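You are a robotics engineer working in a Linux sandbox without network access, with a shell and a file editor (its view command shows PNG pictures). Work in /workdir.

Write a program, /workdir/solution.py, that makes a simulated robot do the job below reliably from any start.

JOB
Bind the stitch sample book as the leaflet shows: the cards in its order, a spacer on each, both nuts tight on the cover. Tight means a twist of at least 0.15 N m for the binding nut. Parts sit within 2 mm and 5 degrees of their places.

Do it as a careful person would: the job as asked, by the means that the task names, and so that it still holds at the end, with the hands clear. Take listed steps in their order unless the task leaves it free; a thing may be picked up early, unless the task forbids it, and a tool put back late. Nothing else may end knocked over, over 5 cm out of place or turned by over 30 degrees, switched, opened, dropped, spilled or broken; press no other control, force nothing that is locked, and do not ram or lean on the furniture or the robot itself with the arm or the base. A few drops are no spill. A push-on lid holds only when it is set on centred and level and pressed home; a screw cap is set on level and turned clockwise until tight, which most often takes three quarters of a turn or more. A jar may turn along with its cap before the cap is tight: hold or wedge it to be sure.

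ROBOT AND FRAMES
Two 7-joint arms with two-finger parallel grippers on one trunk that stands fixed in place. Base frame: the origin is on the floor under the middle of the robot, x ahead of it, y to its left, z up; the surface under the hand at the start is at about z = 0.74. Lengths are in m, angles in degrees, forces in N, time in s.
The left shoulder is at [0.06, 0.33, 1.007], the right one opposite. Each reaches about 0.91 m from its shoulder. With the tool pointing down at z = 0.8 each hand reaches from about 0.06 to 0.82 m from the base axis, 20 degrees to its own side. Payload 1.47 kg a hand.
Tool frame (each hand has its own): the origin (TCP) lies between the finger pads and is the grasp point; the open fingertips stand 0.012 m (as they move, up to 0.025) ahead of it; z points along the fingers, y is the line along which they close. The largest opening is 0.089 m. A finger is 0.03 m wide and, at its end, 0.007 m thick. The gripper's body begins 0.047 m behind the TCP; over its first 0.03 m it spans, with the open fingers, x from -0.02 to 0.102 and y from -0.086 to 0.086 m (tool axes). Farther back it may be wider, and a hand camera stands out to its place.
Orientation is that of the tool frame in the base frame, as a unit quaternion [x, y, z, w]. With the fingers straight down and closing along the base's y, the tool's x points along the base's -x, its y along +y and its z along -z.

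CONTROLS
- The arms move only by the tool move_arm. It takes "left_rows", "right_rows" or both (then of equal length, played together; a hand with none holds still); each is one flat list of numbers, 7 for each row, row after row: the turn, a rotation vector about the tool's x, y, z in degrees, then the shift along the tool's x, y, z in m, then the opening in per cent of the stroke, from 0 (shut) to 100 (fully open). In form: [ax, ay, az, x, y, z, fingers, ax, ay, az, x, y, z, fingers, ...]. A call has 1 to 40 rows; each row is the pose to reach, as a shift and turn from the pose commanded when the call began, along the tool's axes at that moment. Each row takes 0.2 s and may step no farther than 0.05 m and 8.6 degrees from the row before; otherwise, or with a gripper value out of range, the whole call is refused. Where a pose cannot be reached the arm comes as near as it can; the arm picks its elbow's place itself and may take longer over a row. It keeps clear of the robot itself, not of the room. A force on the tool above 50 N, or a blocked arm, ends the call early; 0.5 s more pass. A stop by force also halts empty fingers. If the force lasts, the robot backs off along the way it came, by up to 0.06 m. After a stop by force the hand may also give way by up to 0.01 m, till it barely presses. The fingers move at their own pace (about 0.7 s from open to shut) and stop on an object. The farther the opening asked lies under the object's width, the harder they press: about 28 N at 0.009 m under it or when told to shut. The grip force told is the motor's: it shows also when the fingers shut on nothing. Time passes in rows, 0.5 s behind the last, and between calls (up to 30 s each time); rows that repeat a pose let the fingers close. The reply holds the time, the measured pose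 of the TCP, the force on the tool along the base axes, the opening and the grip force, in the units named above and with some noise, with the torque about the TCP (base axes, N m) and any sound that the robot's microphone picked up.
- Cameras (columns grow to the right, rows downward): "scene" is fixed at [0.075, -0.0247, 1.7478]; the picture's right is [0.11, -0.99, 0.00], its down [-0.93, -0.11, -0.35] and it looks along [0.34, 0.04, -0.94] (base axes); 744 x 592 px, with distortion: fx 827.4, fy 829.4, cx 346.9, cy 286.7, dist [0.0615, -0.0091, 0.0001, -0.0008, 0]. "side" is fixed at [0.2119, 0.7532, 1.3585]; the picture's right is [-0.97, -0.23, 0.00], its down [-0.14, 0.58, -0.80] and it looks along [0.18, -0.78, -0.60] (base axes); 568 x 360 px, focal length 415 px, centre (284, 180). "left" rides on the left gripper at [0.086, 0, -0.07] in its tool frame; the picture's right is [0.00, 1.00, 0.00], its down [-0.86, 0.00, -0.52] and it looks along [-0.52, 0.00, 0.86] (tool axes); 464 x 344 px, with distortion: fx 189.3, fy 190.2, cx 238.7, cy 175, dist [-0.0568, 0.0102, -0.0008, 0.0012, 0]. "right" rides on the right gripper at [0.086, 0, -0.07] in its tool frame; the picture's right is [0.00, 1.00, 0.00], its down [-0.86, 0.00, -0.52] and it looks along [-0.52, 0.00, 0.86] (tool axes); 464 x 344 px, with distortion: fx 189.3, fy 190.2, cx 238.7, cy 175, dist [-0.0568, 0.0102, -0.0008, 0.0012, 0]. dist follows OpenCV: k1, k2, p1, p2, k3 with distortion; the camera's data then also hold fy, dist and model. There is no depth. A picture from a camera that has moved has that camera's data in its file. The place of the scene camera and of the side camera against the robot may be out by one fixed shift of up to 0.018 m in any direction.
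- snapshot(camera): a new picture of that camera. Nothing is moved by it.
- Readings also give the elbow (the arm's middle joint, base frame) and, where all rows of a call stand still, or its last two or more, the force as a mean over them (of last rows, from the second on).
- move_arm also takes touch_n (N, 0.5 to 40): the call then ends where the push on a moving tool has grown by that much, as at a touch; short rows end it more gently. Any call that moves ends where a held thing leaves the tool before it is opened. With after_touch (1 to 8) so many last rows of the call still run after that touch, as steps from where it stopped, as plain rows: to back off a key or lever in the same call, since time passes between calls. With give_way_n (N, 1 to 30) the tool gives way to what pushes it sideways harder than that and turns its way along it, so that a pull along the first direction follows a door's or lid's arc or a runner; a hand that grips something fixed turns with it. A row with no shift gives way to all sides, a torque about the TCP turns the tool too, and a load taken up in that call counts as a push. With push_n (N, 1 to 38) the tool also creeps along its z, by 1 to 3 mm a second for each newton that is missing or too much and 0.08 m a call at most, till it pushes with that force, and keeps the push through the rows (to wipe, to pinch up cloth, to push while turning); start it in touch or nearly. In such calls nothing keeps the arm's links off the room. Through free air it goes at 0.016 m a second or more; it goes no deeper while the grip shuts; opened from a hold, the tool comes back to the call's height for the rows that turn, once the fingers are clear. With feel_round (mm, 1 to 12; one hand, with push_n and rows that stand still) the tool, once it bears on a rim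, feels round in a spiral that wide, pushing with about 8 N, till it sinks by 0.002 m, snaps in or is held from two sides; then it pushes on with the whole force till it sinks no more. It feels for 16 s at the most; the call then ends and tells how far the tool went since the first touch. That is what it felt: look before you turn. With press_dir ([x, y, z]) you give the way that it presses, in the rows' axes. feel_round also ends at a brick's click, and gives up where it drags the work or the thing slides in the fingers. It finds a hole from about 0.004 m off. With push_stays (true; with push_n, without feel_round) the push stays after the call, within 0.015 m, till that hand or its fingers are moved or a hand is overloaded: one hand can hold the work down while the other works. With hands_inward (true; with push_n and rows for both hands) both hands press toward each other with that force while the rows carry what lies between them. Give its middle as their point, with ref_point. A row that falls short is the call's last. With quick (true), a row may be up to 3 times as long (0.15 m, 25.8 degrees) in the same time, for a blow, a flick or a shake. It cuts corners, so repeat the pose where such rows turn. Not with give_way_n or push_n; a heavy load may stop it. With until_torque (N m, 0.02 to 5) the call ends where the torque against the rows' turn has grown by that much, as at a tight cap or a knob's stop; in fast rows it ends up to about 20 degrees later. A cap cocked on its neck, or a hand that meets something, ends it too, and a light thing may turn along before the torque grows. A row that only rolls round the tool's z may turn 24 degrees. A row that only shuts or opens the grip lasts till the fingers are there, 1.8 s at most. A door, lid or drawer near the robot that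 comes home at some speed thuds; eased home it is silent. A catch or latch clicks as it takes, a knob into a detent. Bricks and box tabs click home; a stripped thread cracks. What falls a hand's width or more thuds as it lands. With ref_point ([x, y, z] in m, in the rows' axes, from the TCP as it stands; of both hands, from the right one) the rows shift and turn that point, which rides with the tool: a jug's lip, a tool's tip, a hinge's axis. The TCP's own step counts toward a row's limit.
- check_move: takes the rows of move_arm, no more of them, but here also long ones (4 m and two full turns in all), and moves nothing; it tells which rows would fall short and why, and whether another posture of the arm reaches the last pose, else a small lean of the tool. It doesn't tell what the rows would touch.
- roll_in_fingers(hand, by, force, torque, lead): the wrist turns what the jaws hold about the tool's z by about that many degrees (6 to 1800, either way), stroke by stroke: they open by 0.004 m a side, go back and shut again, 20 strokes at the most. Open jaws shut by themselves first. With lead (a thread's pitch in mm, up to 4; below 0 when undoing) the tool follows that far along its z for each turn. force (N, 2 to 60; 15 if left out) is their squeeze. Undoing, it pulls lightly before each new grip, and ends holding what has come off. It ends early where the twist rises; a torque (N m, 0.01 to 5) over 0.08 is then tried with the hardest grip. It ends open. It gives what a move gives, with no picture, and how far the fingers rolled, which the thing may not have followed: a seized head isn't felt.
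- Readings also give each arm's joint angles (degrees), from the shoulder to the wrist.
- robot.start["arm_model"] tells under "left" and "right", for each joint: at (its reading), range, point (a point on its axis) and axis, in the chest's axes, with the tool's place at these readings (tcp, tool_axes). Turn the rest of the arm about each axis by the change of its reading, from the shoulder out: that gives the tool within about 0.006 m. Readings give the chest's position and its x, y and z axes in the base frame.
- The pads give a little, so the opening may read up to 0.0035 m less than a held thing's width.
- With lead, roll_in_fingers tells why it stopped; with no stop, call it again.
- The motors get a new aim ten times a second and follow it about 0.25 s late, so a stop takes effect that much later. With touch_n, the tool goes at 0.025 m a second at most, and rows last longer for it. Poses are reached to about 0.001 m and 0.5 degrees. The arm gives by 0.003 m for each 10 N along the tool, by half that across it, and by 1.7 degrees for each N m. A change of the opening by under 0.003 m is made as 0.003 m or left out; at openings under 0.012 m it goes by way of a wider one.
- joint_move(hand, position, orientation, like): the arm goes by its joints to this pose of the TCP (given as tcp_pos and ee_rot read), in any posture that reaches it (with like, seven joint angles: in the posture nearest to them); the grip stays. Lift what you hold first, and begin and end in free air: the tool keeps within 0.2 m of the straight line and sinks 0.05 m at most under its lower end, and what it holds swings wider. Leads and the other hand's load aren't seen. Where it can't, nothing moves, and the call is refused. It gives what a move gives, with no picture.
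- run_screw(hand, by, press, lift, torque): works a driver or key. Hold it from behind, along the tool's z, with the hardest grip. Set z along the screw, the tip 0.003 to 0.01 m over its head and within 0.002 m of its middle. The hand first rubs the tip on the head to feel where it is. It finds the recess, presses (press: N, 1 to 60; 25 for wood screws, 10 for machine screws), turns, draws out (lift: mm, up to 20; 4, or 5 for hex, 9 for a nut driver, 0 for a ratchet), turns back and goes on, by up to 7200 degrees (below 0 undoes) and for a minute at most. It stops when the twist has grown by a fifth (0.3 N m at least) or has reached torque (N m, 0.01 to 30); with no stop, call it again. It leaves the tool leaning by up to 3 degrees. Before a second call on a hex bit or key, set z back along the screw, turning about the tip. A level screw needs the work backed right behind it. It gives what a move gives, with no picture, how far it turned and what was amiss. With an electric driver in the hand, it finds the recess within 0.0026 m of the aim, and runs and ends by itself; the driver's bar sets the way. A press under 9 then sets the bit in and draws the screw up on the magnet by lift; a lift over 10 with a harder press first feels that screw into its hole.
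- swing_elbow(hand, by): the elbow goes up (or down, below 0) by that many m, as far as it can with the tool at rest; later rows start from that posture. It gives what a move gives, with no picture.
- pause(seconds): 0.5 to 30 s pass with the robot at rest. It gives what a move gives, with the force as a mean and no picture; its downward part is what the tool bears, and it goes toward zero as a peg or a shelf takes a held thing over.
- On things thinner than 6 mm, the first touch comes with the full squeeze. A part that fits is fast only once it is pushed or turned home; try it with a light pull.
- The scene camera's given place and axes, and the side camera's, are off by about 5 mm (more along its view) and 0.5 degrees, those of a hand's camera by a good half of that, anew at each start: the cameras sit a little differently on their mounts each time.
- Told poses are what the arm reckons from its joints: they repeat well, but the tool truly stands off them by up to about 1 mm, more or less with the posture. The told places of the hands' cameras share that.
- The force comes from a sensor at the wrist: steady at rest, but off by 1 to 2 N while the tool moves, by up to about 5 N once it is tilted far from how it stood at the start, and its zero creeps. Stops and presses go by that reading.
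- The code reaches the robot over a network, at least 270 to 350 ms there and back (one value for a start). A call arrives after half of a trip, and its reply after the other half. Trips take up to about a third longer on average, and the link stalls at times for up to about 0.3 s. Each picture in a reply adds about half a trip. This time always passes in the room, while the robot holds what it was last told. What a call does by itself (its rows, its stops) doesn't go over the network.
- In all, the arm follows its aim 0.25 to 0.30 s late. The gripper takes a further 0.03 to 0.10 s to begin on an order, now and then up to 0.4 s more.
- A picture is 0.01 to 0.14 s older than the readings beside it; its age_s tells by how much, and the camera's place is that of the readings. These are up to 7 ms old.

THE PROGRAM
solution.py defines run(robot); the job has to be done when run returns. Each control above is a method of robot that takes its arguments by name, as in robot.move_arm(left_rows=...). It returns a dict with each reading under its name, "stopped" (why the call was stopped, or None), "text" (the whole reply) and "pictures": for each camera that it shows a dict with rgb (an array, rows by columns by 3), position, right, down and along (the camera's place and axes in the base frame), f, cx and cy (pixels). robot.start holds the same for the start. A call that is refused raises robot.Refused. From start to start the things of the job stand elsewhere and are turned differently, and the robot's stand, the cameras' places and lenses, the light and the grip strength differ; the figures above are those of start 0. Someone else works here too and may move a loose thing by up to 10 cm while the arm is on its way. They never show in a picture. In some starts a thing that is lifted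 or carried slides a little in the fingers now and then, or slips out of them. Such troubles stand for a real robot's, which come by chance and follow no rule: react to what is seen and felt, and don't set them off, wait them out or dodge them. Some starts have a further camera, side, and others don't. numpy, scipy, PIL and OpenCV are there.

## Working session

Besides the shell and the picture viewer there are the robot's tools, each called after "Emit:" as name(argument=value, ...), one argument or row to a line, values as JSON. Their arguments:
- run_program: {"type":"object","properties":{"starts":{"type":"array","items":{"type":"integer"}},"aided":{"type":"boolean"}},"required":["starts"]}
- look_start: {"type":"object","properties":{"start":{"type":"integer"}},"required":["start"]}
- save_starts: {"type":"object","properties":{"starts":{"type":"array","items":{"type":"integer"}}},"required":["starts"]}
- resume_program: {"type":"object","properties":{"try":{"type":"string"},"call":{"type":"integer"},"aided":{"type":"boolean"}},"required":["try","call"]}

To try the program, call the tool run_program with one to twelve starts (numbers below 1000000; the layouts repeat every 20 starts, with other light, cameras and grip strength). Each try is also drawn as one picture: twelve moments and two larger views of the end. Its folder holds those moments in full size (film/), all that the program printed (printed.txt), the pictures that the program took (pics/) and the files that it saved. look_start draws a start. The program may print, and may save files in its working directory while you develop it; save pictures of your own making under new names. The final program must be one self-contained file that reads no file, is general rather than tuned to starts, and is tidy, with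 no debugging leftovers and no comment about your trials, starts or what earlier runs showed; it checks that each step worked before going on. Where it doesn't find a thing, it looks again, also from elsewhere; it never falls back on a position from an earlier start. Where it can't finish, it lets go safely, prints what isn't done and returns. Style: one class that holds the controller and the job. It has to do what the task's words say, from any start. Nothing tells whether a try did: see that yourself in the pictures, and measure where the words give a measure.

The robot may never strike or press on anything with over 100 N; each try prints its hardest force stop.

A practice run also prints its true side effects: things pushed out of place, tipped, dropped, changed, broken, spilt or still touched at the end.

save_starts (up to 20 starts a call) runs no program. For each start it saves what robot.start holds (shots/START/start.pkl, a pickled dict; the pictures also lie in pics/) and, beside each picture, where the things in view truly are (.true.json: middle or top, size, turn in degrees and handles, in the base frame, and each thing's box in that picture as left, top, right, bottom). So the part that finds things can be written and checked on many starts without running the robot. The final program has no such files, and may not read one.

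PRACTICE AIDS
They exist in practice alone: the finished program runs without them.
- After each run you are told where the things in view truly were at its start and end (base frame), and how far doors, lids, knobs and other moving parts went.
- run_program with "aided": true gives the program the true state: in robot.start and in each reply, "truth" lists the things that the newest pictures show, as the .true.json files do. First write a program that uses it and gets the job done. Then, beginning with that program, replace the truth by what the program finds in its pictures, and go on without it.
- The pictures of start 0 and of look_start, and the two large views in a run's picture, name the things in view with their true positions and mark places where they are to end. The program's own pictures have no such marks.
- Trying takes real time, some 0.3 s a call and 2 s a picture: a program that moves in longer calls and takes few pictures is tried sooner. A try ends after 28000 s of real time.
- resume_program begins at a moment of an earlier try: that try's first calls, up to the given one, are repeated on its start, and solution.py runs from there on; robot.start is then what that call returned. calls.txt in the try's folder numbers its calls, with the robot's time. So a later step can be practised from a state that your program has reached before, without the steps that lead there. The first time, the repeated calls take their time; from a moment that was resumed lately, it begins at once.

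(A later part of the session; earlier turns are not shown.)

```bash
cd /workdir && sed -n 1,400p src/c_job.py
```

```text
# ---------------------------------------------------------------- the controller and the job

HANDS = {'left': 1, 'right': -1}
DOWN = turn('x', 180)
GRIPPER_HULL = np.vstack([box((-0.016, 0.016), (-0.03, 0.03), (0.025,)), box((-0.02,), (-0.086, 0.086), (-0.047,)),
                          box((0.11,), (-0.03, 0.03), (-0.047, -0.11)), box((-0.05,), (-0.05, 0.05), (-0.11,))])


class Binder:
    """Finds the parts, stacks them on the posts and tightens the nuts, with whichever hand is nearer."""

    def __init__(self, robot):
        self.robot, self.readings = robot, robot.start
        self.arms = {hand: self.describe_arm(hand) for hand in HANDS}
        self.hand = None        # the hand that is out at work
        self.held = None        # the shape that it holds, and that part's pose in the tool frame
        self.book = shift(z=TABLE_GUESS + TABLE_DEPTH)
        self.leaflet = None
        self.loose = []         # the parts last seen lying about
        self.layers = 0         # how many parts are on the posts
        self.nutted = []        # the x of each post that has its nut
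        self.to_do = ['finding the back cover', 'reading the leaflet']

    def describe_arm(self, hand):
        model, start = self.readings['arm_model'][hand], self.readings
        points, axis = np.array(model['point']), np.array(model['tool_axes'][2])
        wrist = points[5] - model['tcp']
        tool = self.measured(hand)
        return SimpleNamespace(
            shoulder=points[1] @ np.array(start['chest axes']) + start['chest position'],
            span=np.linalg.norm(points[3] - points[1]) + np.linalg.norm(points[5] - points[3]),
            behind=wrist @ axis, aside=np.linalg.norm(np.cross(wrist, axis)),
            sense=np.sign(axis @ model['axis'][6]), aim=tool, gap=start[hand + '_finger_gap'],
            camera=inverse(tool) @ make_view(start['pictures'][hand]).camera, mount=np.eye(4), book=None)

    # ------------------------------------------------------------ what an arm can do

    @property
    def arm(self):
        return self.arms[self.hand]

    def reading(self, name):
        return self.readings[f'{self.hand}_{name}']

    def measured(self, hand):
        return frame(Rotation.from_quat(self.readings[hand + '_ee_rot']).as_matrix(), self.readings[hand + '_tcp_pos'])

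    def reaches(self, hand, pose):
        arm = self.arms[hand]
        flange = carried(pose, (0, 0, arm.behind)) - arm.shoulder
        sideways = np.linalg.norm(np.cross(flange, pose[:3, 2]))
        return np.hypot(flange @ pose[:3, 2], sideways - arm.aside) < arm.span - 0.014

    def within_reach(self, hand, pose):
        """The pose drawn level toward the shoulder until the arm reaches it."""
        toward = (self.arms[hand].shoulder - pose[:3, 3]) * (1, 1, 0)
        options = (shift(*toward * share) @ pose for share in np.arange(0, 0.6, 0.01))
        return next((option for option in options if self.reaches(hand, option)), pose)

    def wrist(self, hand):
        """The last joint's angle, counted clockwise as seen from above."""
        return self.arms[hand].sense * self.readings[hand + '_joint angles'][6]

    def wrist_plan(self, hand, start, wrist, goal):
        """The turn about the vertical between two poses that suits the last joint, and about where it ends."""
        arm = self.arms[hand]
        before, after = (np.arctan2(*(pose[:3, 3] - arm.shoulder)[1::-1]) / DEG for pose in (start, goal))
        short = wrapped(yaw_of(goal) - yaw_of(start))
        ends = {way: wrist + wrapped(after - before) - way for way in (short, short - 360, short + 360)}
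        way = short if abs(ends[short]) < 175 else min(ends, key=lambda option: abs(ends[option]))
        return way, ends[way]

    def wrist_at(self, hand, pose):
        return self.wrist_plan(hand, self.arms[hand].aim, self.wrist(hand), pose)[1]

    def clears_leaflet(self, pose):
        if self.leaflet is None:
            return True
        x, y, z = carried(inverse(self.leaflet) @ pose, GRIPPER_HULL).T
        return not ((np.abs(x) < 0.235) & (y < 0.33) & (z < 0.012) & (z > -0.2)).any()

    def feasible(self, hand, pose):
        return (self.reaches(hand, pose) and self.reaches(hand, shift(z=0.07) @ pose)
                and abs(self.wrist_at(hand, pose)) < 160 and self.clears_leaflet(pose))

    def easy_yaw(self, hand):
        """With this yaw the camera points to the middle, and the wrist has room to both sides."""
        return -90 * HANDS[hand]

    # ------------------------------------------------------------ moving

    def play(self, rows, **options):
        """Plays rows of shift (m) and turn (rad) from the commanded pose, and keeps track of that pose."""
        arm, rows = self.arm, np.array(rows)
        opening = np.full((len(rows), 1), min(100.0, 100 * arm.gap / STROKE))
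        flat = np.hstack([rows[:, 3:] / DEG, rows[:, :3], opening]).ravel().tolist()
        self.readings = self.robot.move_arm(**{self.hand + '_rows': flat}, **options)
        actual, aim = self.measured(self.hand), arm.aim @ twist(rows[-1])
        if self.readings['stopped']:
            ends = np.vstack([np.zeros(6), rows, 2 * rows[-1] - (rows[-2] if len(rows) > 1 else 0)])
            path = [arm.aim @ twist(first + share * (second - first))
                    for first, second in zip(ends, ends[1:]) for share in np.arange(0, 1, 0.1)]
            aim = min(path, key=lambda pose: np.linalg.norm(untwist(inverse(pose) @ actual) * np.repeat([1, 0.1], 3)))
        error = untwist(inverse(aim) @ actual)
        astray = np.linalg.norm(error[:3]) > 0.006 or np.linalg.norm(error[3:]) > 2.5 * DEG
        arm.aim = aim @ twist(error * (1 if astray else 0 if options else 0.2))
        note('play', self, len(rows), error, options, astray)  # DEV
        return not self.readings['stopped'] and not astray

    def move(self, *goals, step=0.04, **options):
        """Moves through the poses, and tells whether it got there."""
        path, wrist = [self.arm.aim], self.wrist(self.hand)
        for goal in goals:
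            start = path[-1]
            way, wrist = self.wrist_plan(self.hand, start, wrist, goal)
            lean = untwist(inverse(start) @ turn('z', -way) @ goal) * np.repeat([0, 1], 3)
            length = goal[:3, 3] - start[:3, 3]
            count = max(1, np.linalg.norm(length) / step, (abs(way) + np.linalg.norm(lean) / DEG) / 8)
            for share in np.linspace(0, 1, int(np.ceil(count)) + 1)[1:]:
                rotation = turn('z', way * share) @ start @ twist(lean * share)
                path.append(frame(rotation[:3, :3], start[:3, 3] + length * share))
        path = path[1:] + path[-1:] * (0 if options else 2)
        while path:
            rows = [untwist(inverse(self.arm.aim) @ pose) for pose in path[:40]]
            rows = list(itertools.takewhile(lambda row: np.linalg.norm(row[3:]) < 170 * DEG, rows))
            if not self.play(rows, **options):
                return False
            path = path[len(rows):]
        return True

    def travel(self, goal):
        """Goes to a pose by way of a height that clears the posts."""
        start = self.arm.aim
        height = max(self.travel_height(), min(start[2, 3], goal[2, 3]))
        if self.held:
            lowest = body(self.held.shape, goal @ self.held.grip)[:, 2].min()
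            height = max(height, goal[2, 3] + self.book[2, 3] + POST_HEIGHT + 0.012 - lowest)
        corners = [at_height(pose, height) for pose in (start, goal) if pose[2, 3] < height - 0.002]
        if self.move(*corners, goal):
            return True
        if self.held and not self.holds():
            return False
        return self.move(at_height(self.arm.aim, height), at_height(goal, max(height, goal[2, 3])), goal)

    def travel_height(self):
        return self.book[2, 3] + POST_HEIGHT + 0.046

    def rise(self):
        if self.arm.aim[2, 3] < self.travel_height():
            self.move(at_height(self.arm.aim, self.travel_height()), step=0.015)

    def lower(self, goal, force, step=0.002):
        """Goes gently to a pose, stops at a touch, and tells how much height is left."""
        self.move(goal, step=step, touch_n=force)
        return self.measured(self.hand)[2, 3] - goal[2, 3]

    def roll(self, degrees, sink=0.0, rate=24.0, **options):
        """Sets the fingers, then turns the tool about its own axis while it goes ahead by sink."""
        shares = np.linspace(0, 1, int(np.ceil(abs(degrees) / rate)) + 1)
        return self.play([(0, 0, sink * share, 0, 0, degrees * DEG * share) for share in shares], **options)

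    def fingers(self, gap):
        self.arm.gap = gap
        self.play(np.zeros((2, 6)))

    def holds(self):
        return abs(self.reading('finger_gap') - self.held.shape.width + 0.001) < 0.0028 and self.reading('grip_force') > 3

    def park(self):
        side = HANDS[self.hand]
        self.travel(shift(0.32, side * 0.39, TABLE_GUESS + 0.27) @ turn('z', self.easy_yaw(self.hand)) @ DOWN)

    def use(self, hand):
        """Makes this the hand at work, with the other one out of its way."""
        if hand != self.hand:
            self.hand = next(other for other in HANDS if other != hand)
            self.park()
            self.hand = hand

    # ------------------------------------------------------------ looking

    def view_of(self, camera, picture):
        view = make_view(picture)
        if camera not in HANDS:
            return view
        arm = self.arms[camera]
        fingers = gripper_bodies(view.camera @ inverse(arm.camera), self.readings[camera + '_finger_gap'])
        view.tool, view.camera = self.measured(camera), view.camera @ arm.mount
        return without(view, *fingers)

    def look(self, camera=None):
        camera = camera or self.hand
        return self.view_of(camera, self.robot.snapshot(camera=camera)['pictures'][camera])

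    def before_leaflet(self, view):
        """The view without the leaflet, whose drawings look much like the parts."""
        if self.leaflet is None:
            return view
        return without(view, carried(self.leaflet, box(steps(0.215, 0.043), np.linspace(0.006, 0.31, 9), (0,))))

    def overlook(self, hand, x, y, height=0.2):
        """A picture with the hand's camera high over a place."""
        self.use(hand)
        tool = turn('z', self.easy_yaw(hand)) @ DOWN @ turn('y', 12)
        pose = self.within_reach(hand, shift(x, y, self.book[2, 3] + height) @ tool @ shift(x=-0.02))
        while not self.clears_leaflet(pose):
            pose = shift(x=-0.02) @ pose
        self.travel(pose)
        return self.look()

    def outlooks(self):
        """Pictures of the work place, each from somewhere else."""
        x, y = self.book[:2, 3] if self.book[0, 3] else (0.5, 0.0)
        hands = sorted(HANDS, key=lambda hand: hand != self.hand)
        yield self.look('scene')
        for hand in hands:
            yield self.overlook(hand, x - 0.06, y + HANDS[hand] * 0.17)
        self.park()
        yield self.look('scene')
        for hand, (ahead, aside) in itertools.product(hands[::-1], ((0.03, 0.0), (-0.18, 0.05), (-0.16, 0.28), (0.03, 0.28))):
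            yield self.overlook(hand, x + ahead, np.clip(y + HANDS[hand] * aside, -0.45, 0.45), 0.15)

    def sight(self, view, shape, centre, radius):
        """The loose parts of a shape that a view shows round a place."""
        view = self.before_leaflet(view)
        if shape is not NUT:
            return find_flat(view, (shape,), centre, radius, 6 if radius < 0.2 else 14)
        fitted = [body(NUT, self.nut_seat(post), 0.004) for post in self.nutted]
        return find_nuts([without(view, *fitted)], centre, radius, 6)

    def survey(self, view, shape):
        """Notes the loose parts of a shape that a view shows anywhere."""
        height = self.book[2, 3] + (0.004 if shape is NUT else 0.007)
        for found in self.sight(view, shape, (0.5, 0.0, height), 0.5):
            self.forget(found)
            self.loose.append(found)

    def forget(self, part):
        def same(other):
            return self.suits(other, part.shape, part.tint) and (part.shape in (CARD, COVER) or apart(other.pose, part.pose) < 0.022)

        self.loose = [other for other in self.loose if not same(other)]

    def suits(self, part, shape, colour):
        return part.shape is shape and (colour is None or np.linalg.norm(part.tint - colour) < 0.2)

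    def known(self, shape, colour=None):
        return [part for part in self.loose if self.suits(part, shape, colour)]

    def seek(self, shape, colour=None, count=1):
        """The known loose parts of a kind; looks round until there are enough of them."""
        outlooks = self.outlooks()
        while len(self.known(shape, colour)) < count:
            view = next(outlooks, None)
            if view is None:
                raise RuntimeError(f'a {shape.name} is nowhere to be seen')
            self.survey(view, shape)
        return self.known(shape, colour)

    # ------------------------------------------------------------ getting ready

    def find_book(self, views):
        for view in itertools.chain(views, self.outlooks()):
            found = best(find_flat(view, (BACK,), (0.5, 0.0, self.book[2, 3]), 0.45, 14))
            if found:
                self.book = levelled(slid(view, found.pose, self.book[2, 3]))
                return
        raise RuntimeError('the back cover is nowhere to be seen')

    def nearer_hand(self, pose):
        return min(HANDS, key=lambda hand: np.linalg.norm(self.arms[hand].shoulder - pose[:3, 3]))

    def leaflet_views(self, views):
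        """Pictures of the leaflet from in front of it, by either hand and from more than one distance."""
        foot = shift(*self.book[:3, 3] + (0.14, 0, -TABLE_DEPTH)) @ turn('z', -90)
        for view in views:
            found = find_leaflet(view, foot)
            if found.support > 0.75:
                self.leaflet = found.pose
                break
        hands = sorted(HANDS, key=lambda hand: hand != self.nearer_hand(foot))
        for distance, hand in itertools.product((0.27, 0.34), hands):
            self.use(hand)
            sheet = foot @ LEAFLET_SLOPE if self.leaflet is None else self.leaflet
            camera = sheet @ shift(-0.03 * HANDS[hand], 0.27) @ turn('x', 8) @ shift(z=distance) @ turn('y', 180)
            self.arm.gap = STROKE
            self.travel(self.within_reach(hand, camera @ inverse(self.arm.camera)))
            view = self.look()
            found = find_leaflet(view, foot)
            note('leaflet', found.support, untwist(inverse(sheet) @ found.pose))  # DEV
            if found.support > 0.55:
                self.leaflet = found.pose
                yield view

    def read_leaflet(self, views):
        """The cards' tints in the leaflet's order."""
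        for view in self.leaflet_views(views):
            for earlier, shape in itertools.product(views, (CARD, COVER, SPACER)):
                self.survey(earlier, shape)
            order = read_order(view, self.leaflet, np.array([card.tint for card in self.seek(CARD, count=SAMPLES)]))
            if order is not None:
                return order
        raise RuntimeError('the leaflet could not be read')

    def book_views(self, hand):
        """Three pictures of the back cover with the hand turned three ways, and its pose by each of them."""
        for lift in (0, 0.02, 0.04):
            views, poses = [], []
            for yaw, height in ((0, 0.09), (self.easy_yaw(hand), 0.12), (-165 * HANDS[hand], 0.09)):
                self.travel(self.within_reach(hand, shift(*self.book[:3, 3]) @ shift(z=height + lift) @ turn('z', yaw) @ DOWN))
                view = self.look()
                found = best(find_flat(self.before_leaflet(view), (BACK,), self.book[:3, 3], 0.12, 5))
                if not found:
                    break
                reverse = found.pose[:3, 0] @ self.book[:3, 0] < 0
                self.book = at_height(levelled(found.pose), self.book[2, 3]) @ turn('z', 180 * reverse)
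                views.append(view)
                poses.append(found.pose @ turn('z', 180 * reverse))
            else:
                return views, poses
        raise RuntimeError('the back cover does not show from close by')

    def calibrate(self, hand):
        """Finds where the book stands for this hand, and how its camera sits, by three looks and a touch."""
        self.use(hand)
        self.arm.gap = 0.05
        views, poses = self.book_views(hand)
        rough = fit(views, BACK, self.book, (5, 5, 3, 0, 0, 1), (3, 0.4), (2, 2, 1.2, 0.8), poses)
        side = turn('z', 0 if posts_side(views, poses) > 0 else 180)
        book = at_height(rough.pose, self.feel_height(rough.pose @ side))
        exact = fit(views, BACK, book, (3, 3, 0, 0, 0, 1), (3, 0.4), (2, 2, 1.2, 0.8), poses)
        note('calibrated', hand, posts_side(views, poses), rough.support, untwist(rough.pose), exact.support, untwist(exact.pose), untwist(exact.mount))  # DEV
        if exact.support < 0.6:
            raise RuntimeError('the back cover could not be measured')
        self.arm.mount = self.arm.mount @ exact.mount
        self.book = self.arm.book = exact.pose @ side

    def feel_height(self, book):
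        """Touches the back cover, clear of its posts, with shut fingers."""
        spots = [book @ shift(x, -0.01, fingertip(0)) @ turn('z', yaw) @ DOWN
                 for x in (0, 0.06, -0.06) for yaw in (90, -90)]
        spots = [spot for spot in spots if self.feasible(self.hand, spot)]
        if not spots:
            raise RuntimeError('the book is out of reach')
        self.arm.gap = 0
        self.travel(shift(z=0.012) @ spots[0])
        if self.lower(shift(z=-0.009) @ spots[0], 2.5) < 0.002:
            raise RuntimeError('the back cover was not felt where it was seen')
        height = self.measured(self.hand)[2, 3] - fingertip(0)
        self.rise()
        return height

    # ------------------------------------------------------------ picking

    def seat(self, hand, layer):
        return self.arms[hand].book @ shift(y=CARD.spine if layer % 2 else 0, z=(layer + 1) * CARD.height)

    def plan_flat(self, hands, part):
        """The best hand and tool pose to take a flat part with, so that it can also be put in its place."""
        shape, plans = part.shape, []
        raised = body(shape, part.pose)[:, 2].min() > self.book[2, 3] - BOARD_DEPTH + 0.004
        for hand, half, lean in itertools.product(hands, (0, 180), (0, 6, -6, 10, -10, 14, -14)):
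            corner = 0.015 * abs(np.sin(lean * DEG))
            depth = shape.height + 0.0013 - corner / 2 if raised else shape.height - 0.0005 - corner
            grasp = shift(z=-depth) @ turn('z', half) @ DOWN @ turn('y', lean) @ shift(z=-fingertip(shape.width))
            pick, place = part.pose @ grasp, self.seat(hand, self.layers) @ grasp
            if self.feasible(hand, pick) and (self.feasible(hand, place) or shape is SPACER and self.feasible(
                    hand, self.seat(hand, self.layers) @ turn('z', 180) @ grasp)):
                cost = (np.linalg.norm(pick[:3, 3] - self.arms[hand].shoulder) + 0.04 * abs(lean)
                        + 0.1 * (hand != self.hand) + abs(self.wrist_at(hand, pick)) / 2000)
                plans.append(SimpleNamespace(part=part, hand=hand, pose=pick, cost=cost))
        return min(plans, key=lambda plan: plan.cost, default=None)

    def plan_nut(self, hands, part, post):
        """The same for a nut. One that lies tilted is taken by the ends of its level diameter."""
        axis, plans = part.pose[:3, 2], []
        middle = carried(part.pose, (0, 0, -NUT.wall / 2))
        yaws = np.arctan2(axis[1], axis[0]) / DEG + np.array([0, 180]) if tilt_of(part.pose) > 6 else range(0, 360, 30)
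        for hand, yaw in itertools.product(hands, yaws):
            pick = shift(*middle) @ shift(z=fingertip(NUT.width) - 0.003) @ turn('z', yaw) @ DOWN
            if self.feasible(hand, pick) and self.feasible(hand, self.over_post(hand, post)):
                cost = (np.linalg.norm(pick[:3, 3] - self.arms[hand].shoulder) + 0.1 * (hand != self.hand)
                        + abs(wrapped(yaw - self.easy_yaw(hand))) / 2000)
                plans.append(SimpleNamespace(part=part, hand=hand, pose=pick, cost=cost))
        return min(plans, key=lambda plan: plan.cost, default=None)

    def inspect(self, plan):
        """Looks at a part from close above. Gives it as it lies now, or None if it isn't about."""
        part, hover = plan.part, at_height(plan.pose, max(self.travel_height(), plan.pose[2, 3] + 0.05))
        self.arm.gap = part.shape.width + 0.02
        if part.shape is NUT:
            views = []
            for aside in (-0.025, 0.025):
                self.travel(self.within_reach(self.hand, hover @ shift(y=aside)))
                views.append(self.before_leaflet(self.look()))
            taken = [body(NUT, self.nut_seat(post), 0.004) for post in self.nutted]
            fits = find_nuts([without(view, *taken) for view in views], carried(part.pose, (0, 0, -NUT.wall / 2)), 0.13, 3,
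                             steps(9, 3))
```

```bash
cd /workdir && sed -n 400,760p src/c_job.py
```

```text
                             steps(9, 3))
        else:
            self.travel(hover)
            fits = self.sight(self.look(), part.shape, part.pose[:3, 3], 0.11)
        fits = [found for found in fits if self.suits(found, part.shape, part.tint)]
        note('inspect', part.shape.name, untwist(part.pose), [(round(f.support, 2), untwist(f.pose), tilt_of(f.pose)) for f in fits])  # DEV
        return min(fits, key=lambda found: apart(found.pose, part.pose), default=None)

    def fetch(self, shape, colour, planner):
        """Finds a part, takes it and lifts it."""
        for _ in range(8):
            plans = [plan for plan in (planner(HANDS, part) for part in self.seek(shape, colour)) if plan]
            if not plans:
                self.loose = [part for part in self.loose if not self.suits(part, shape, colour)]
                continue
            plan = min(plans, key=lambda plan: plan.cost)
            self.use(plan.hand)
            self.forget(plan.part)
            part = self.inspect(plan)
            if not part:
                continue
            self.forget(part)
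            exact = planner([self.hand], part)
            if exact and apart(part.pose, plan.part.pose) < 0.025 and self.grasp(exact):
                return part
            self.loose.append(part)
        raise RuntimeError(f'a {shape.name} could not be picked up')

    def grasp(self, plan):
        shape = plan.part.shape
        self.arm.gap = shape.width + (0.016 if shape is NUT else 0.02)
        self.travel(plan.pose @ shift(z=-0.02))
        if self.lower(plan.pose, 4, 0.004) < 0.003:
            self.fingers(shape.width - 0.006)
            self.held = SimpleNamespace(shape=shape, grip=inverse(self.measured(self.hand)) @ plan.part.pose, source=plan.part)
            if self.holds():
                self.rise()
            if self.holds():
                return True
            self.release()
        self.rise()
        return False

    def release(self):
        self.fingers(self.held.shape.width + 0.012)
        self.held = None

    def see_held(self, view):
        """Measures how the held part sits in the fingers, and gives its pose, or None if it is gone."""
        shape, pose = self.held.shape, view.tool @ self.held.grip
        if shape is NUT:
            slack, slides = (2, 0.3, 0.6, 0, 3, 0), dict(x=steps(12, 1.5), z=steps(6, 1.5), pitch=steps(40, 8))
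            pose = headed(pose, view.tool[:3, 0])
        else:
            slack = (2, 1, 1, 0.5 if shape is SPACER else 1.5, 2, 1)
            slides = dict(x=steps(30, 2), z=steps(4, 2), pitch=steps(30, 2))
        found = fit([view], shape, pose, slack, reaches=(2, 1.5, 1, 0.8))
        if found.support < 0.8:
            guesses = likeliest([view], shape, variations(pose, **slides), 4)
            other = best(fit([view], shape, guess, slack, reaches=(2, 1.5, 1, 0.8)) for guess in guesses)
            found = other if other.support > found.support + 0.08 else found
        note('held', shape.name, round(found.support, 2), untwist(inverse(pose) @ found.pose), untwist(found.pose))  # DEV
        if found.support < 0.45 or not self.holds():
            return None
        self.held.grip = inverse(view.tool) @ found.pose
        return found.pose

    def tool_for(self, part_pose):
        return part_pose @ inverse(self.held.grip)

    def put_down(self, pose):
        """Lowers the held part onto whatever lies under a pose, and lets it go."""
        goal = self.tool_for(pose)
        self.travel(shift(z=0.015) @ goal)
        self.lower(shift(z=-0.002) @ goal, 3)
        self.release()
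        self.rise()

    def give_up_hold(self):
        """Puts a badly held part back where it came from, or looks about for one that has dropped."""
        held, place = self.held, self.arm.aim @ self.held.grip
        if self.holds():
            self.put_down(held.source.pose)
            self.loose.append(held.source)
            return
        self.release()
        self.survey(self.overlook(self.hand, *place[:2, 3], 0.15), held.shape)

    # ------------------------------------------------------------ stacking

    def sight_book(self, view, part_pose):
        """Corrects the book's place by the corners of its jig, seen past the held part."""
        stack = body(CARD, self.seat(self.hand, self.layers // 2 * 2), 0.001, (self.layers + 1) * CARD.height)
        view = without(view, body(self.held.shape, part_pose, 0.001), stack)
        found = fit([view], JIG, self.arm.book, (0.3, 0.3, 0, 0, 0, 0.05), reaches=(2, 1.2, 0.8))
        note('jig', round(found.support, 2), untwist(inverse(self.arm.book) @ found.pose))  # DEV
        return found.pose if found.support > 0.5 else self.arm.book

    def thread_on(self):
        """Brings the held part down the posts and lets it go; tells whether it got there."""
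        shape = self.held.shape
        on_book = inverse(self.arm.book) @ self.seat(self.hand, self.layers)
        if shape is SPACER:
            on_book = min((on_book, on_book @ turn('z', 180)),
                          key=lambda pose: abs(self.wrist_at(self.hand, self.tool_for(self.arm.book @ pose))))
        clear = POST_HEIGHT + shape.height - on_book[2, 3]
        for dx, dy in ((0, 0), (0, 0), (0, 1.2), (0, -1.2), (1.2, 0), (-1.2, 0)):
            self.travel(self.within_reach(self.hand, self.tool_for(self.arm.book @ shift(0, -0.012, clear + 0.016) @ on_book)))
            view = self.look()
            pose = self.see_held(view)
            if pose is None or tilt_of(self.held.grip) > 22:
                break
            seat = self.sight_book(view, pose) @ shift(dx * MM, dy * MM) @ on_book
            self.move(*(self.tool_for(shift(z=clear + gap) @ seat) for gap in (0.014, 0.005)), step=0.005)
            if self.descend(shift(z=clear - 0.0055) @ seat, 0.0015):
                pose = self.see_held(self.look())
                if pose is None:
                    break
                if tilt_of(pose) < 3 and pose[2, 3] < seat[2, 3] + clear - 0.003 and apart(pose, seat) < 0.003:
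                    self.descend(shift(z=self.standoff(seat)) @ seat, 0.002)
                    self.release()
                    self.rise()
                    return True
            self.rise()
        self.rise()
        self.give_up_hold()
        return False

    def descend(self, part_pose, tolerance):
        """Lowers the held part to a pose; a rub on the posts may take a second, firmer go."""
        goal = shift(z=part_pose[2, 3] - (self.arm.aim @ self.held.grip)[2, 3]) @ self.arm.aim
        return any(self.lower(goal, force) < tolerance for force in (3, 4, 6))

    def standoff(self, seat):
        """How far over its seat the held part is when the fingertips meet what lies there."""
        shape = self.held.shape
        tips = carried(self.tool_for(seat), box((-0.015, 0.015), (0,), (fingertip(shape.width),)))
        return max(0.0, seat[2, 3] - (0 if shape is SPACER else shape.height) - tips[:, 2].min()) + 0.0003

    def seated(self, shape):
        """Looks at the part just laid on, presses it home if it hangs on the posts, and tells whether it sits."""
        seat = self.seat(self.hand, self.layers)
        for presses_left in (2, 1, 0):
            view = self.look()
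            found = fit([view], shape, seat, (1.5, 1.5, 2, 0.3 if shape is SPACER else 2, 1, 1))
            if found.support < 0.7:
                found = best([found, loose_fit(view, shape, shift(z=0.006) @ seat)])
            high = carried(found.pose, patch((-50, 50), (shape.spine / MM,)))[:, 2].max() - seat[2, 3]
            note('seated', shape.name, round(found.support, 2), untwist(inverse(seat) @ found.pose), high)  # DEV
            if found.support < 0.4 or apart(found.pose, seat) > 0.006:
                break
            if high < (0.0028 if presses_left else 0.005) and tilt_of(found.pose) < 3:
                return True
            if presses_left:
                self.press(seat @ shift(y=shape.spine))
        self.survey(self.overlook(self.hand, *seat[:2, 3], 0.15), shape)
        return False

    def press(self, spot):
        """Presses lightly with shut fingers between the posts, then goes back to look."""
        back, gap = self.arm.aim, self.arm.gap
        goal = shift(*spot[:3, 3] - carried(back, (0, 0, fingertip(0)))) @ back
        self.arm.gap = 0
        self.travel(shift(z=0.018) @ goal)
        if self.lower(shift(z=-0.001) @ goal, 5) > 0.002:
            self.lower(shift(z=-0.001) @ goal, 9)
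        self.rise()
        self.arm.gap = gap
        self.travel(back)

    def lay(self, shape, colour=None):
        for _ in range(5):
            self.fetch(shape, colour, self.plan_flat)
            if self.thread_on() and self.seated(shape):
                self.layers += 1
                return
        raise RuntimeError(f'a {shape.name} would not go onto the posts')

    # ------------------------------------------------------------ the nuts

    def nut_seat(self, post, hand=None):
        return self.seat(hand or self.hand, 2 * SAMPLES) @ shift(post, COVER.spine, NUT.height)

    def over_post(self, hand, post):
        """The tool's pose that grips a nut on its seat."""
        place = shift(*self.nut_seat(post, hand)[:3, 3]) @ shift(z=fingertip(NUT.width) - 0.007)
        return place @ turn('z', self.easy_yaw(hand)) @ DOWN

    def stand_nut(self):
        """Stands the held nut on a free part of the board, leaning the hand to bring it upright."""
        grip = self.held.grip
        lean = np.clip(np.arctan2(grip[0, 2], -grip[2, 2]) / DEG, -24, 24)
        others = [part.pose for part in self.known(NUT)]
        places = [self.arm.book @ shift(x, y, NUT.height - BOARD_DEPTH) for x in (0.155, -0.155) for y in (0, -0.04)]
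        for place in sorted(places, key=lambda place: np.linalg.norm(place[:3, 3] - self.arm.shoulder)):
            away = np.arctan2(*(place - self.arm.book)[1::-1, 3]) / DEG
            for yaw in (yaw_of(self.arm.book) - 90, away):
                tool = turn('z', yaw) @ DOWN @ turn('y', lean)
                tool = shift(*place[:3, 3] - (0, 0, NUT.wall / 2) - carried(tool @ grip, (0, 0, -NUT.wall / 2))) @ tool
                if self.feasible(self.hand, tool) and all(apart(place, other) > 0.055 for other in others):
                    self.put_down(tool @ grip)
                    self.loose.append(SimpleNamespace(shape=NUT, pose=place, tint=None))
                    return
        raise RuntimeError('there is no free place to stand a nut')

    def set_nut(self, post):
        """Sets the held nut on a post's tip and lets it go; tells whether it got there."""
        tool = self.over_post(self.hand, post)
        tip = at_height(shift(*tool[:3, 3]), self.arm.book[2, 3] + POST_HEIGHT)
        for dx, dy in ((0, 0), (0, 0), (0, 1), (0, -1), (1, 0), (-1, 0)):
            self.travel(at_height(tool @ shift(x=-self.arm.camera[0, 3]), self.travel_height() + 0.008))
            view = self.look()
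            pose = self.see_held(view)
            if pose is None:
                break
            if tilt_of(pose) > 10:
                self.stand_nut()
                return False
            found = find_post(view, tip)
            note('post', found is not None and untwist(inverse(tip) @ found))  # DEV
            tip = tip if found is None else found
            bottom = (tool @ self.held.grip @ shift(z=-NUT.height))[:3, 3]
            goal = shift(*tip[:3, 3] + (dx * MM, dy * MM, 0) - bottom) @ tool
            self.move(at_height(goal, self.arm.aim[2, 3]))
            self.move(shift(z=0.005) @ goal, step=0.005)
            if any(self.lower(shift(z=-PILOT - 0.001) @ goal, force, 0.0012) < 0.0027 for force in (3, 5)):
                pose = self.see_held(self.look())
                if pose is not None and pose[2, 3] - NUT.height < tip[2, 3] - 0.001 and tilt_of(pose) < 10:
                    self.release()
                    self.move(shift(*tip[:3, 3]) @ shift(z=NUT.height - PILOT - self.nut_seat(post)[2, 3] + tool[2, 3])
                              @ frame(tool[:3, :3]))
                    return True
            self.rise()
        self.rise()
        self.give_up_hold()
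        return False

    def stroke(self, degrees, squeeze, sink, **options):
        """Winds the open hand back, grips the nut and turns it clockwise; tells whether a twist stopped it."""
        self.arm.gap = NUT.width + 0.012
        self.roll(min(168 - degrees - self.wrist(self.hand), -1.0))
        self.arm.gap = NUT.width - squeeze
        before = self.wrist(self.hand)
        self.roll(degrees, sink + PITCH * degrees / 360, **options)
        note('stroke', self.wrist(self.hand) - before, self.readings['stopped'])  # DEV
        return bool(self.readings['stopped'])

    def run_down(self):
        """Turns the nut between the open fingers down its thread until it meets the cover."""
        for count in range(11):
            if self.stroke(336, 0.006, 0.0008 if count == 0 else 0, until_torque=0.1):
                return True
        return False

    def tighten(self):
        """Turns the nut slowly with a firm grip; tells whether the twist came up to the mark."""
        for _ in range(4):
            if self.stroke(110, 0.012, 0, rate=3, until_torque=TIGHT):
                return True
        return False

    def nut_height(self, post):
        """Lets go of the nut, and measures it from above. Gives its fit."""
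        self.fingers(NUT.width + 0.016)
        self.rise()
        seat, views = self.nut_seat(post), []
        for aside in (-0.025, 0.025):
            self.travel(at_height(self.over_post(self.hand, post) @ shift(-0.03, aside), self.travel_height() + 0.01))
            views.append(self.look())
        fits = find_nuts(views, carried(seat, (0, 0, -NUT.wall / 2)), 0.03, 1, (0, 3, 6))
        note('nut', [(round(f.support, 2), untwist(inverse(seat) @ f.pose), tilt_of(f.pose)) for f in fits])  # DEV
        return next((found for found in fits if apart(found.pose, seat) < 0.004), None)

    def regrip(self, post, nut):
        """Brings the open fingers round a nut that is on its post."""
        goal = shift(*nut.pose[:3, 3] - self.nut_seat(post)[:3, 3]) @ self.over_post(self.hand, post)
        self.arm.gap = NUT.width + 0.016
        self.travel(shift(z=0.014) @ goal)
        return self.lower(goal, 4, 0.004) < 0.002

    def fasten(self, post):
        """Puts a nut on a post and tightens it. Gives the hand that did it."""
        for _ in range(6):
            nut = self.fetch(NUT, None, lambda hands, part: self.plan_nut(hands, part, post))
            if tilt_of(nut.pose) > 6:
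                self.stand_nut()
            elif self.set_nut(post):
                tight = self.run_down() and self.tighten()
                nut = self.nut_height(post)
                if nut and tight and nut.pose[2, 3] < self.nut_seat(post)[2, 3] + 0.002:
                    self.nutted.append(post)
                    return self.hand
                if nut:
                    break
        raise RuntimeError('a nut would not go down its post')

    def retighten(self, post, hand):
        self.use(hand)
        nut = self.nut_height(post)
        if not (nut and self.regrip(post, nut) and self.tighten()):
            raise RuntimeError('the first nut could not be tried again')
        self.fingers(NUT.width + 0.016)
        self.rise()

    # ------------------------------------------------------------ the job

    def bind(self):
        self.to_do += [f'{part} {number}' for number in range(1, SAMPLES + 1) for part in ('card', 'spacer')]
        self.to_do += ['the front cover', 'the first nut', 'the second nut', 'trying the first nut again']
        views = [self.view_of(camera, self.readings['pictures'][camera]) for camera in ('scene', *HANDS)]
        self.find_book(views)
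        self.to_do.pop(0)
        order = self.read_leaflet(views)
        self.to_do.pop(0)
        note('order', np.round(order, 2).tolist())  # DEV
        for hand in sorted(HANDS, key=lambda hand: hand != self.hand):
            self.calibrate(hand)
        stage('ready', self)  # DEV
        for shape, colour in [part for colour in order for part in ((CARD, colour), (SPACER, None))] + [(COVER, None)]:
            self.lay(shape, colour)
            self.to_do.pop(0)
        stage('stacked', self)  # DEV
        first = self.fasten(0.05)
        self.to_do.pop(0)
        self.fasten(-0.05)
        self.to_do.pop(0)
        self.retighten(0.05, first)
        self.to_do.pop(0)

    def clear_away(self):
        """Leaves nothing in the hand, and takes it out of the way."""
        if self.hand:
            if self.held and self.holds():
                self.rise()
                self.put_down(self.held.source.pose)
            self.held = None
            self.fingers(max(self.arm.gap, self.reading('finger_gap') + 0.012))
            self.rise()
            self.park()

    def run(self):
        try:
            self.bind()
        except (RuntimeError, self.robot.Refused) as trouble:
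            print(f'Stopped because {trouble}. Not done: {", ".join(self.to_do)}.')
        else:
            print('The book is bound and both nuts are tight.')
        self.clear_away()


def run(robot):
    Binder(robot).run()
```

```bash
cd /workdir && cat src/z_dev.py; cat dev/geo.py; cat dev/pics.py; cat dev/tr.sh; cat dev/resume.py; ls dev exp runs
```

```text
import pickle, time, traceback
T0 = time.time()
LOG = []
OUT = []
real_print = print


def print(*a):
    OUT.append(' '.join(str(x) for x in a))


np.set_printoptions(precision=2, suppress=True, linewidth=200)


def fmt(x):
    if isinstance(x, np.ndarray) and x.shape == (6,):
        return '[%.1f %.1f %.1f | %.2f %.2f %.2f]' % (*(x[:3] * 1e3), *(x[3:] / DEG))
    if isinstance(x, (list, tuple)):
        return '(' + ' '.join(fmt(y) for y in x) + ')'
    if isinstance(x, float):
        return '%.4g' % x
    return str(x)


def note(tag, *a):
    if tag == 'play':
        s, n, e, o, astray = a
        r = s.readings
        extra = [l for l in r['text'].split('\n') if not l.startswith(('left_', 'right_', 'chest', 'clock', 'stopped', 'left joints', 'right joints'))]
        print('   #%d t%.0f w%.0f %s n%d %s y%.0f j%.0f e%s F%s Tz%.2f g%.1f/%.0f %s %s %s %s' % (
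            CALLS[0], r['clock'], time.time() - T0, s.hand[0], n, fmt(tuple(s.reading('tcp_pos'))), yaw_of(s.arm.aim), s.wrist(s.hand), fmt(e),
            fmt(s.reading('wrist_force')), s.reading('ft_torque')[2], s.reading('finger_gap') * 1e3, s.reading('grip_force'),
            o or '', 'ASTRAY' if astray else '', (r['stopped'] or '').replace('the force on the tool changed by as much as was asked','TOUCH').split('; the commanded')[0][:110], [x[:150] for x in extra if x] or ''))
    else:
        print(tag, *[fmt(x) for x in a])


def stage(name, binder):
    print('STAGE', name, binder.readings['clock'], round(time.time() - T0), CALLS[0])
    state = {k: v for k, v in vars(binder).items() if k != 'robot'}
    pickle.dump(state, open('state_%s.pkl' % name, 'wb'))
    if name == STOP_AT:
        raise RuntimeError('dev stop')


CALLS = [0]
make = Binder


class Spy:
    def __init__(self, robot):
        self._r, self.start, self.Refused, self.last = robot, robot.start, robot.Refused, robot.start

    def __getattr__(self, name):
        def call(**k):
            CALLS[0] += 1
            r = getattr(self._r, name)(**k)
            if name == 'snapshot':
                print('   #%d PIC %d %s' % (CALLS[0], len(LOG), k['camera']))
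                LOG.append((len(LOG), k['camera'], dict(r), dict(self.last)))
            else:
                self.last = r
            return r
        return call


def run(robot):
    try:
        make(Spy(robot)).run()
    except Exception:
        print(traceback.format_exc())
    print('wall', time.time() - T0, 'epoch', T0)
    pickle.dump(LOG, open('log.pkl', 'wb'))
    open('trace.txt', 'w').write('\n'.join(OUT) + '\n')
    real_print('\n'.join((l[-500:] if l.startswith('Trace') else l[:160]) for l in OUT if l.startswith(('Stopped', 'The book', 'Traceback', 'wall', 'EXP'))))
import sys,pickle,time
exec(''.join(open('src/'+n).read() for n in('a_vision.py','b_find.py','c_job.py','z_dev.py')))
print=real_print
sys.path.insert(0,'dev')
from truth import *
np.set_printoptions(precision=2,suppress=True,linewidth=150)
def tool_of(r,h): return frame(Rotation.from_quat(r[h+'_ee_rot']).as_matrix(),r[h+'_tcp_pos'])
def hv(e,X=np.eye(4)):
    t,c,r,last=e;v=make_view(r['pictures'][c]);v.camera=v.camera@X
    v.tool=tool_of(last,c);return without(v,*gripper_bodies(v.tool,last[c+'_finger_gap']))
def sv(s,c):
    r=start(s);v=make_view(r['pictures'][c])
    return without(v,*gripper_bodies(tool_of(r,c),r[c+'_finger_gap'])) if c in('left','right') else v
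def load(run): return {e[0]:e for e in pickle.load(open(f'runs/{run}/log.pkl','rb'))}
def draw(v,fs,sc=2,crop=None,text=''):
    im=v.rgb.copy();im=255*(im/255)**.75;im[v.free==0]=im[v.free==0]*.7+(25,0,25)
    im=cv2.resize(np.clip(im,0,255).astype(np.uint8)[...,::-1],None,fx=sc,fy=sc,interpolation=cv2.INTER_CUBIC)
    for f in fs:
        px=seen_edges(v,f.shape.edges,f.shape.wall,f.pose,v.camera)[1]
        for p in px: cv2.circle(im,tuple(np.round((p+.5)*sc-.5).astype(int)),0 if sc<2 else 1,(0,0,255),-1)
        if hasattr(f,'support'): cv2.putText(im,'%.2f'%f.support,tuple((px.mean(0)*sc).astype(int)),0,.45,(0,255,255),1)
    if crop: im=im[int(crop[2]*sc):int(crop[3]*sc),int(crop[0]*sc):int(crop[1]*sc)]
    im=np.ascontiguousarray(im);cv2.putText(im,text,(3,14),0,.5,(0,255,0),1)
    return im
def sheet(ims,cols,out='v/a.png'):
    H=max(i.shape[0] for i in ims);W=max(i.shape[1] for i in ims)
    ims=[cv2.copyMakeBorder(i,0,H-i.shape[0],0,W-i.shape[1],0) for i in ims]
    while len(ims)%cols: ims.append(np.zeros_like(ims[0]))
    cv2.imwrite(out,np.vstack([np.hstack(ims[j:j+cols]) for j in range(0,len(ims),cols)]))
def p6(T): return np.r_[T[:3,3]*1e3,Rotation.from_matrix(T[:3,:3]).as_rotvec()/DEG]
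# usage: pics.py run cols scale [x0,x1,y0,y1] ids...
exec(open('dev/geo.py').read())
run,cols,sc=sys.argv[1],int(sys.argv[2]),float(sys.argv[3]);ids=sys.argv[4:];crop=None
if ',' in ids[0]: crop=[int(x) for x in ids[0].split(',')];ids=ids[1:]
L=load(run);ims=[]
for i in ids:
    t,c,r,last=L[int(i)];v=make_view(r['pictures'][c]);v.free[:]=1
    ims.append(draw(v,[],sc*(464/v.rgb.shape[1] if crop is None else 1),crop,f'{i} {c}'))
sheet(ims,cols)
#!/bin/bash
# usage: tr.sh run from-pattern lines [width]
sed -n "/$2/,\$p" runs/$1/trace.txt | sed -n "$3p" | sed "s/stopped in row/row/; s/(left hand)://; s/(right hand)://; s/; the commanded pose is now the measured one//; s/the torque grew by the amount asked/TORQUE/; s/ w[0-9]* / /; s/{'touch_n': \([0-9.]*\)}/t\1/; s/{'until_torque': \([0-9.]*\)}/q\1/; s/  */ /g" | cut -c1-${4:-190}
# usage: resume.py run stage expfile  -> builds solution.py that restores the binder's state and runs experiment(b)
import sys,base64,subprocess,zlib
run,stage,exp=sys.argv[1:4]
subprocess.run(['./build.sh','dev',''])
blob=base64.b64encode(zlib.compress(open(f'runs/{run}/state_{stage}.pkl','rb').read())).decode()
n=[l.split()[-1] for l in open(f'runs/{run}/trace.txt') if l.startswith('STAGE '+stage)][0]
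open('solution.py','a').write(f'''
import base64, zlib
def make(robot):
    b = Binder.__new__(Binder)
    vars(b).update(pickle.loads(zlib.decompress(base64.b64decode("{blob}"))))
    b.robot = robot
    for part in b.loose:
        part.shape = next(s for s in (CARD, COVER, SPACER, NUT) if s.name == part.shape.name)
    CALLS[0] = {n}
    return SimpleNamespace(run=lambda: experiment(b))
'''+open(exp).read())
print('resume at call',n,len(blob))
dev:
a_vision_old.py
ba0.py
c1.py
c2.py
c3.py
c4.py
c5.py
cal0.pkl
crop.py
dump.py
f1.py
f2.py
f3.py
g1.py
g2.py
geo.py
l1.py
l2.py
logsheet.py
mont.py
o1.py
o2.py
pics.py
probe_lib.py
resume.py
sheet.py
tr.sh
truth.py
vis.py

exp:
e1.py

runs:
002_start0
003_start0
004_start0
005_start0
006_start0
007_start0
007_start13
007_start14
008_start0
008_start14
008_start17
008_start2
009_start0
009_start2
009_start3
009_start5
009_start8
010_start0
011_start0
```

```bash
cd /workdir && cat dev/truth.py; grep -n "left the tool\|held thing" runs/00[789]*/trace.txt | cut -c1-260 | sed 's/ w[0-9]* / /'; cat exp/e1.py
```

```text
import json,glob,pickle,numpy as np
def truth(s):
    out={}
    for f in sorted(glob.glob(f'shots/{s}/pics/*.true.json')):
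        d=json.load(open(f));L=d if isinstance(d,list) else d.get('things',d)
        for t in L: out[(t['name'],tuple(t['centre']))]=t
    return list(out.values())
def start(s): return pickle.load(open(f'shots/{s}/start.pkl','rb'))
runs/008_start14/trace.txt:39:   #32 t89 r n10 (0.5748 -0.2032 0.8376) y-90 j72 e[0.6 0.5 -0.5 | -0.02 0.06 0.21] F(0.4 -0.2 -0.6) Tz-0.01 g49.1/0   stopped in row 8 (right hand): the held thing left the tool 
runs/008_start14/trace.txt:167:   #134 t260 r n5 (0.6449 -0.1381 0.8254) y90 j-87 e[-0.1 0.4 -0.2 | 0.13 0.06 0.05] F(0.4 -0.6 -0.2) Tz0.00 g8.8/0   stopped in row 4 (right hand): the held thing left the tool 
runs/008_start17/trace.txt:75:   #60 t133 r n13 (0.6094 0.043 0.8362) y77 j-46 e[0.4 0.4 0.7 | -0.04 -0.19 -0.27] F(-0.4 0.7 -0.2) Tz-0.02 g9.5/0   stopped in row 11 (right hand): the held thing left the tool 
runs/009_start3/trace.txt:98:   #76 t177 l n6 (0.4302 0.1198 0.8051) y0 j5 e[-0.4 -0.3 -0.6 | 0.00 -0.07 0.00] F(-0.2 0.2 0.3) Tz-0.01 g9.0/0   stopped in row 2 (left hand): the held thing left the tool 
runs/009_start3/trace.txt:150:   #117 t259 r n6 (0.4315 -0.0428 0.8352) y-0 j21 e[0.2 -0.7 -0.6 | 0.02 0.13 0.06] F(0.2 -0.4 0.6) Tz0.01 g9.0/0   stopped in row 4 (right hand): the held thing left the tool 
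runs/009_start3/trace.txt:159:   #125 t270 r n6 (0.4301 -0.0421 0.8052) y-0 j19 e[-0.7 -0.4 -0.4 | -0.00 0.12 0.10] F(-0.2 -0.1 0.4) Tz0.01 g9.0/0   stopped in row 2 (right hand): the held thing left the tool 
runs/009_start3/trace.txt:168:   #133 t282 r n6 (0.4304 -0.0432 0.805) y-0 j18 e[-0.6 -0.3 -0.2 | -0.00 0.05 -0.09] F(0.7 -0.3 0.1) Tz0.02 g9.0/0   stopped in row 2 (right hand): the held thing left the tool 
runs/009_start3/trace.txt:229:   #182 t374 l n15 (0.582 0.0096 0.8309) y90 j-88 e[0.2 1.0 -0.2 | 0.16 -0.00 -0.04] F(0.4 0.2 -0.1) Tz-0.01 g9.0/0   stopped in row 14 (left hand): the held thing left the tool 
runs/009_start5/trace.txt:142:   #110 t250 r n6 (0.3294 -0.1439 0.8051) y-0 j85 e[-0.0 -0.2 0.7 | 0.11 0.13 -0.04] F(0.2 0 -0.4) Tz-0.01 g8.6/0   stopped in row 2 (right hand): the held thing left the tool 
runs/009_start5/trace.txt:243:   #189 t396 r n15 (0.3475 -0.0887 0.837) y169 j-76 e[0.9 0.4 -0.1 | -0.06 0.17 -0.13] F(-0.2 0.4 -0.1) Tz0.00 g8.6/0   stopped in row 2 (right hand): the held thing left the tool 
def experiment(b):
    b.use('right')
    board = b.arm.book[2, 3] - BOARD_DEPTH
    for shape, place in ((SPACER, shift(0.53, -0.15, board + 0.003)), (CARD, shift(0.53, -0.16, board + 0.003))):
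        part = min(b.known(shape), key=lambda p: np.linalg.norm(p.pose[:2, 3] - (0.38, -0.2)))
        plan = b.plan_flat(['right'], part)
        part = b.inspect(plan)
        plan = b.plan_flat(['right'], part)
        plan.pose = plan.pose @ shift(z=0.002)
        print('EXP first', b.grasp(plan))
        home = part.pose
        goal = min((place, place @ turn('z', 180)), key=lambda p: abs(b.wrist_at('right', b.tool_for(p))))
        b.put_down(goal)
        pose = goal
        trials = [(0, 0, 6), (0, 1.5, 6), (0, 0, 12), (0, 0, 4), (15, 0, 6), (15, 1.5, 6), (30, 0, 6), (30, 1.5, 12), (0, 3, 12)]
        if shape is CARD:
            trials = [(0, 0, 6), (0, 1.5, 12), (15, 0, 6), (30, 0, 6)]
        for lean, push, squeeze in trials + [None and 0 or (15, 0.7, 6)]:
            b.arm.gap = shape.width + 0.02
            down = min((turn('z', h) @ DOWN for h in (0, 180)), key=lambda d: abs(b.wrist_at('right', pose @ d)))
            b.travel(at_height(pose @ down, b.travel_height()))
            v = b.look()
            f = best(x for x in find_flat(v, (shape,), pose[:3, 3], 0.03, 4) if apart(x.pose, pose) < 0.035)
            if not f:
                print('EXP lost'); break
            pose = levelled(slid(v, f.pose, board + 0.003))
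            down = min((turn('z', h) @ DOWN for h in (0, 180)), key=lambda d: abs(b.wrist_at('right', pose @ d)))
            gap = shape.width + 0.01
            b.arm.gap = gap
            tool = pose @ shift(z=-0.003) @ down @ turn('y', lean) @ shift(z=-fingertip(gap))
            tool = shift(z=0.015 * np.sin(lean * DEG)) @ tool
            b.travel(shift(z=0.01) @ tool)
            left = b.lower(shift(z=-0.005) @ tool, 2.5, 0.002)
            z = b.measured('right')[2, 3]
            extra = (fingertip(shape.width) - fingertip(gap)) * np.cos(lean * DEG)
            b.move(at_height(b.arm.aim, z + extra - push * MM))
            b.fingers(shape.width - squeeze * MM)
            r0 = (b.reading('finger_gap'), b.reading('grip_force'), b.reading('wrist_force')[2], b.measured('right')[2, 3] - z - extra)
            b.held = SimpleNamespace(shape=shape, grip=inverse(b.measured('right')) @ pose, source=part)
            start = b.arm.aim
            res = [b.holds()]
            if res[-1]:
                b.move(shift(z=0.012) @ start, step=0.006); res.append(b.holds())
            if res[-1]:
                b.move(*(shift(0, y, 0.012) @ start for y in (0.015, -0.015) * 6), shift(z=0.012) @ start); res.append(b.holds())
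            if res[-1]:
                b.see_held(b.look())
                b.lower(start, 3)
            print('EXP', shape.name, lean, push, squeeze, 'touch %.1f' % ((left - 0.005) * 1e3), fmt(r0), res, 'top seen %.1f' % ((f.pose[2, 3] - board) * 1e3))
            if shape is SPACER and (lean, push) == (15, 0.7) and res[-1]:
                b.rise(); b.put_down(home)
            else:
                b.release(); b.rise()
```

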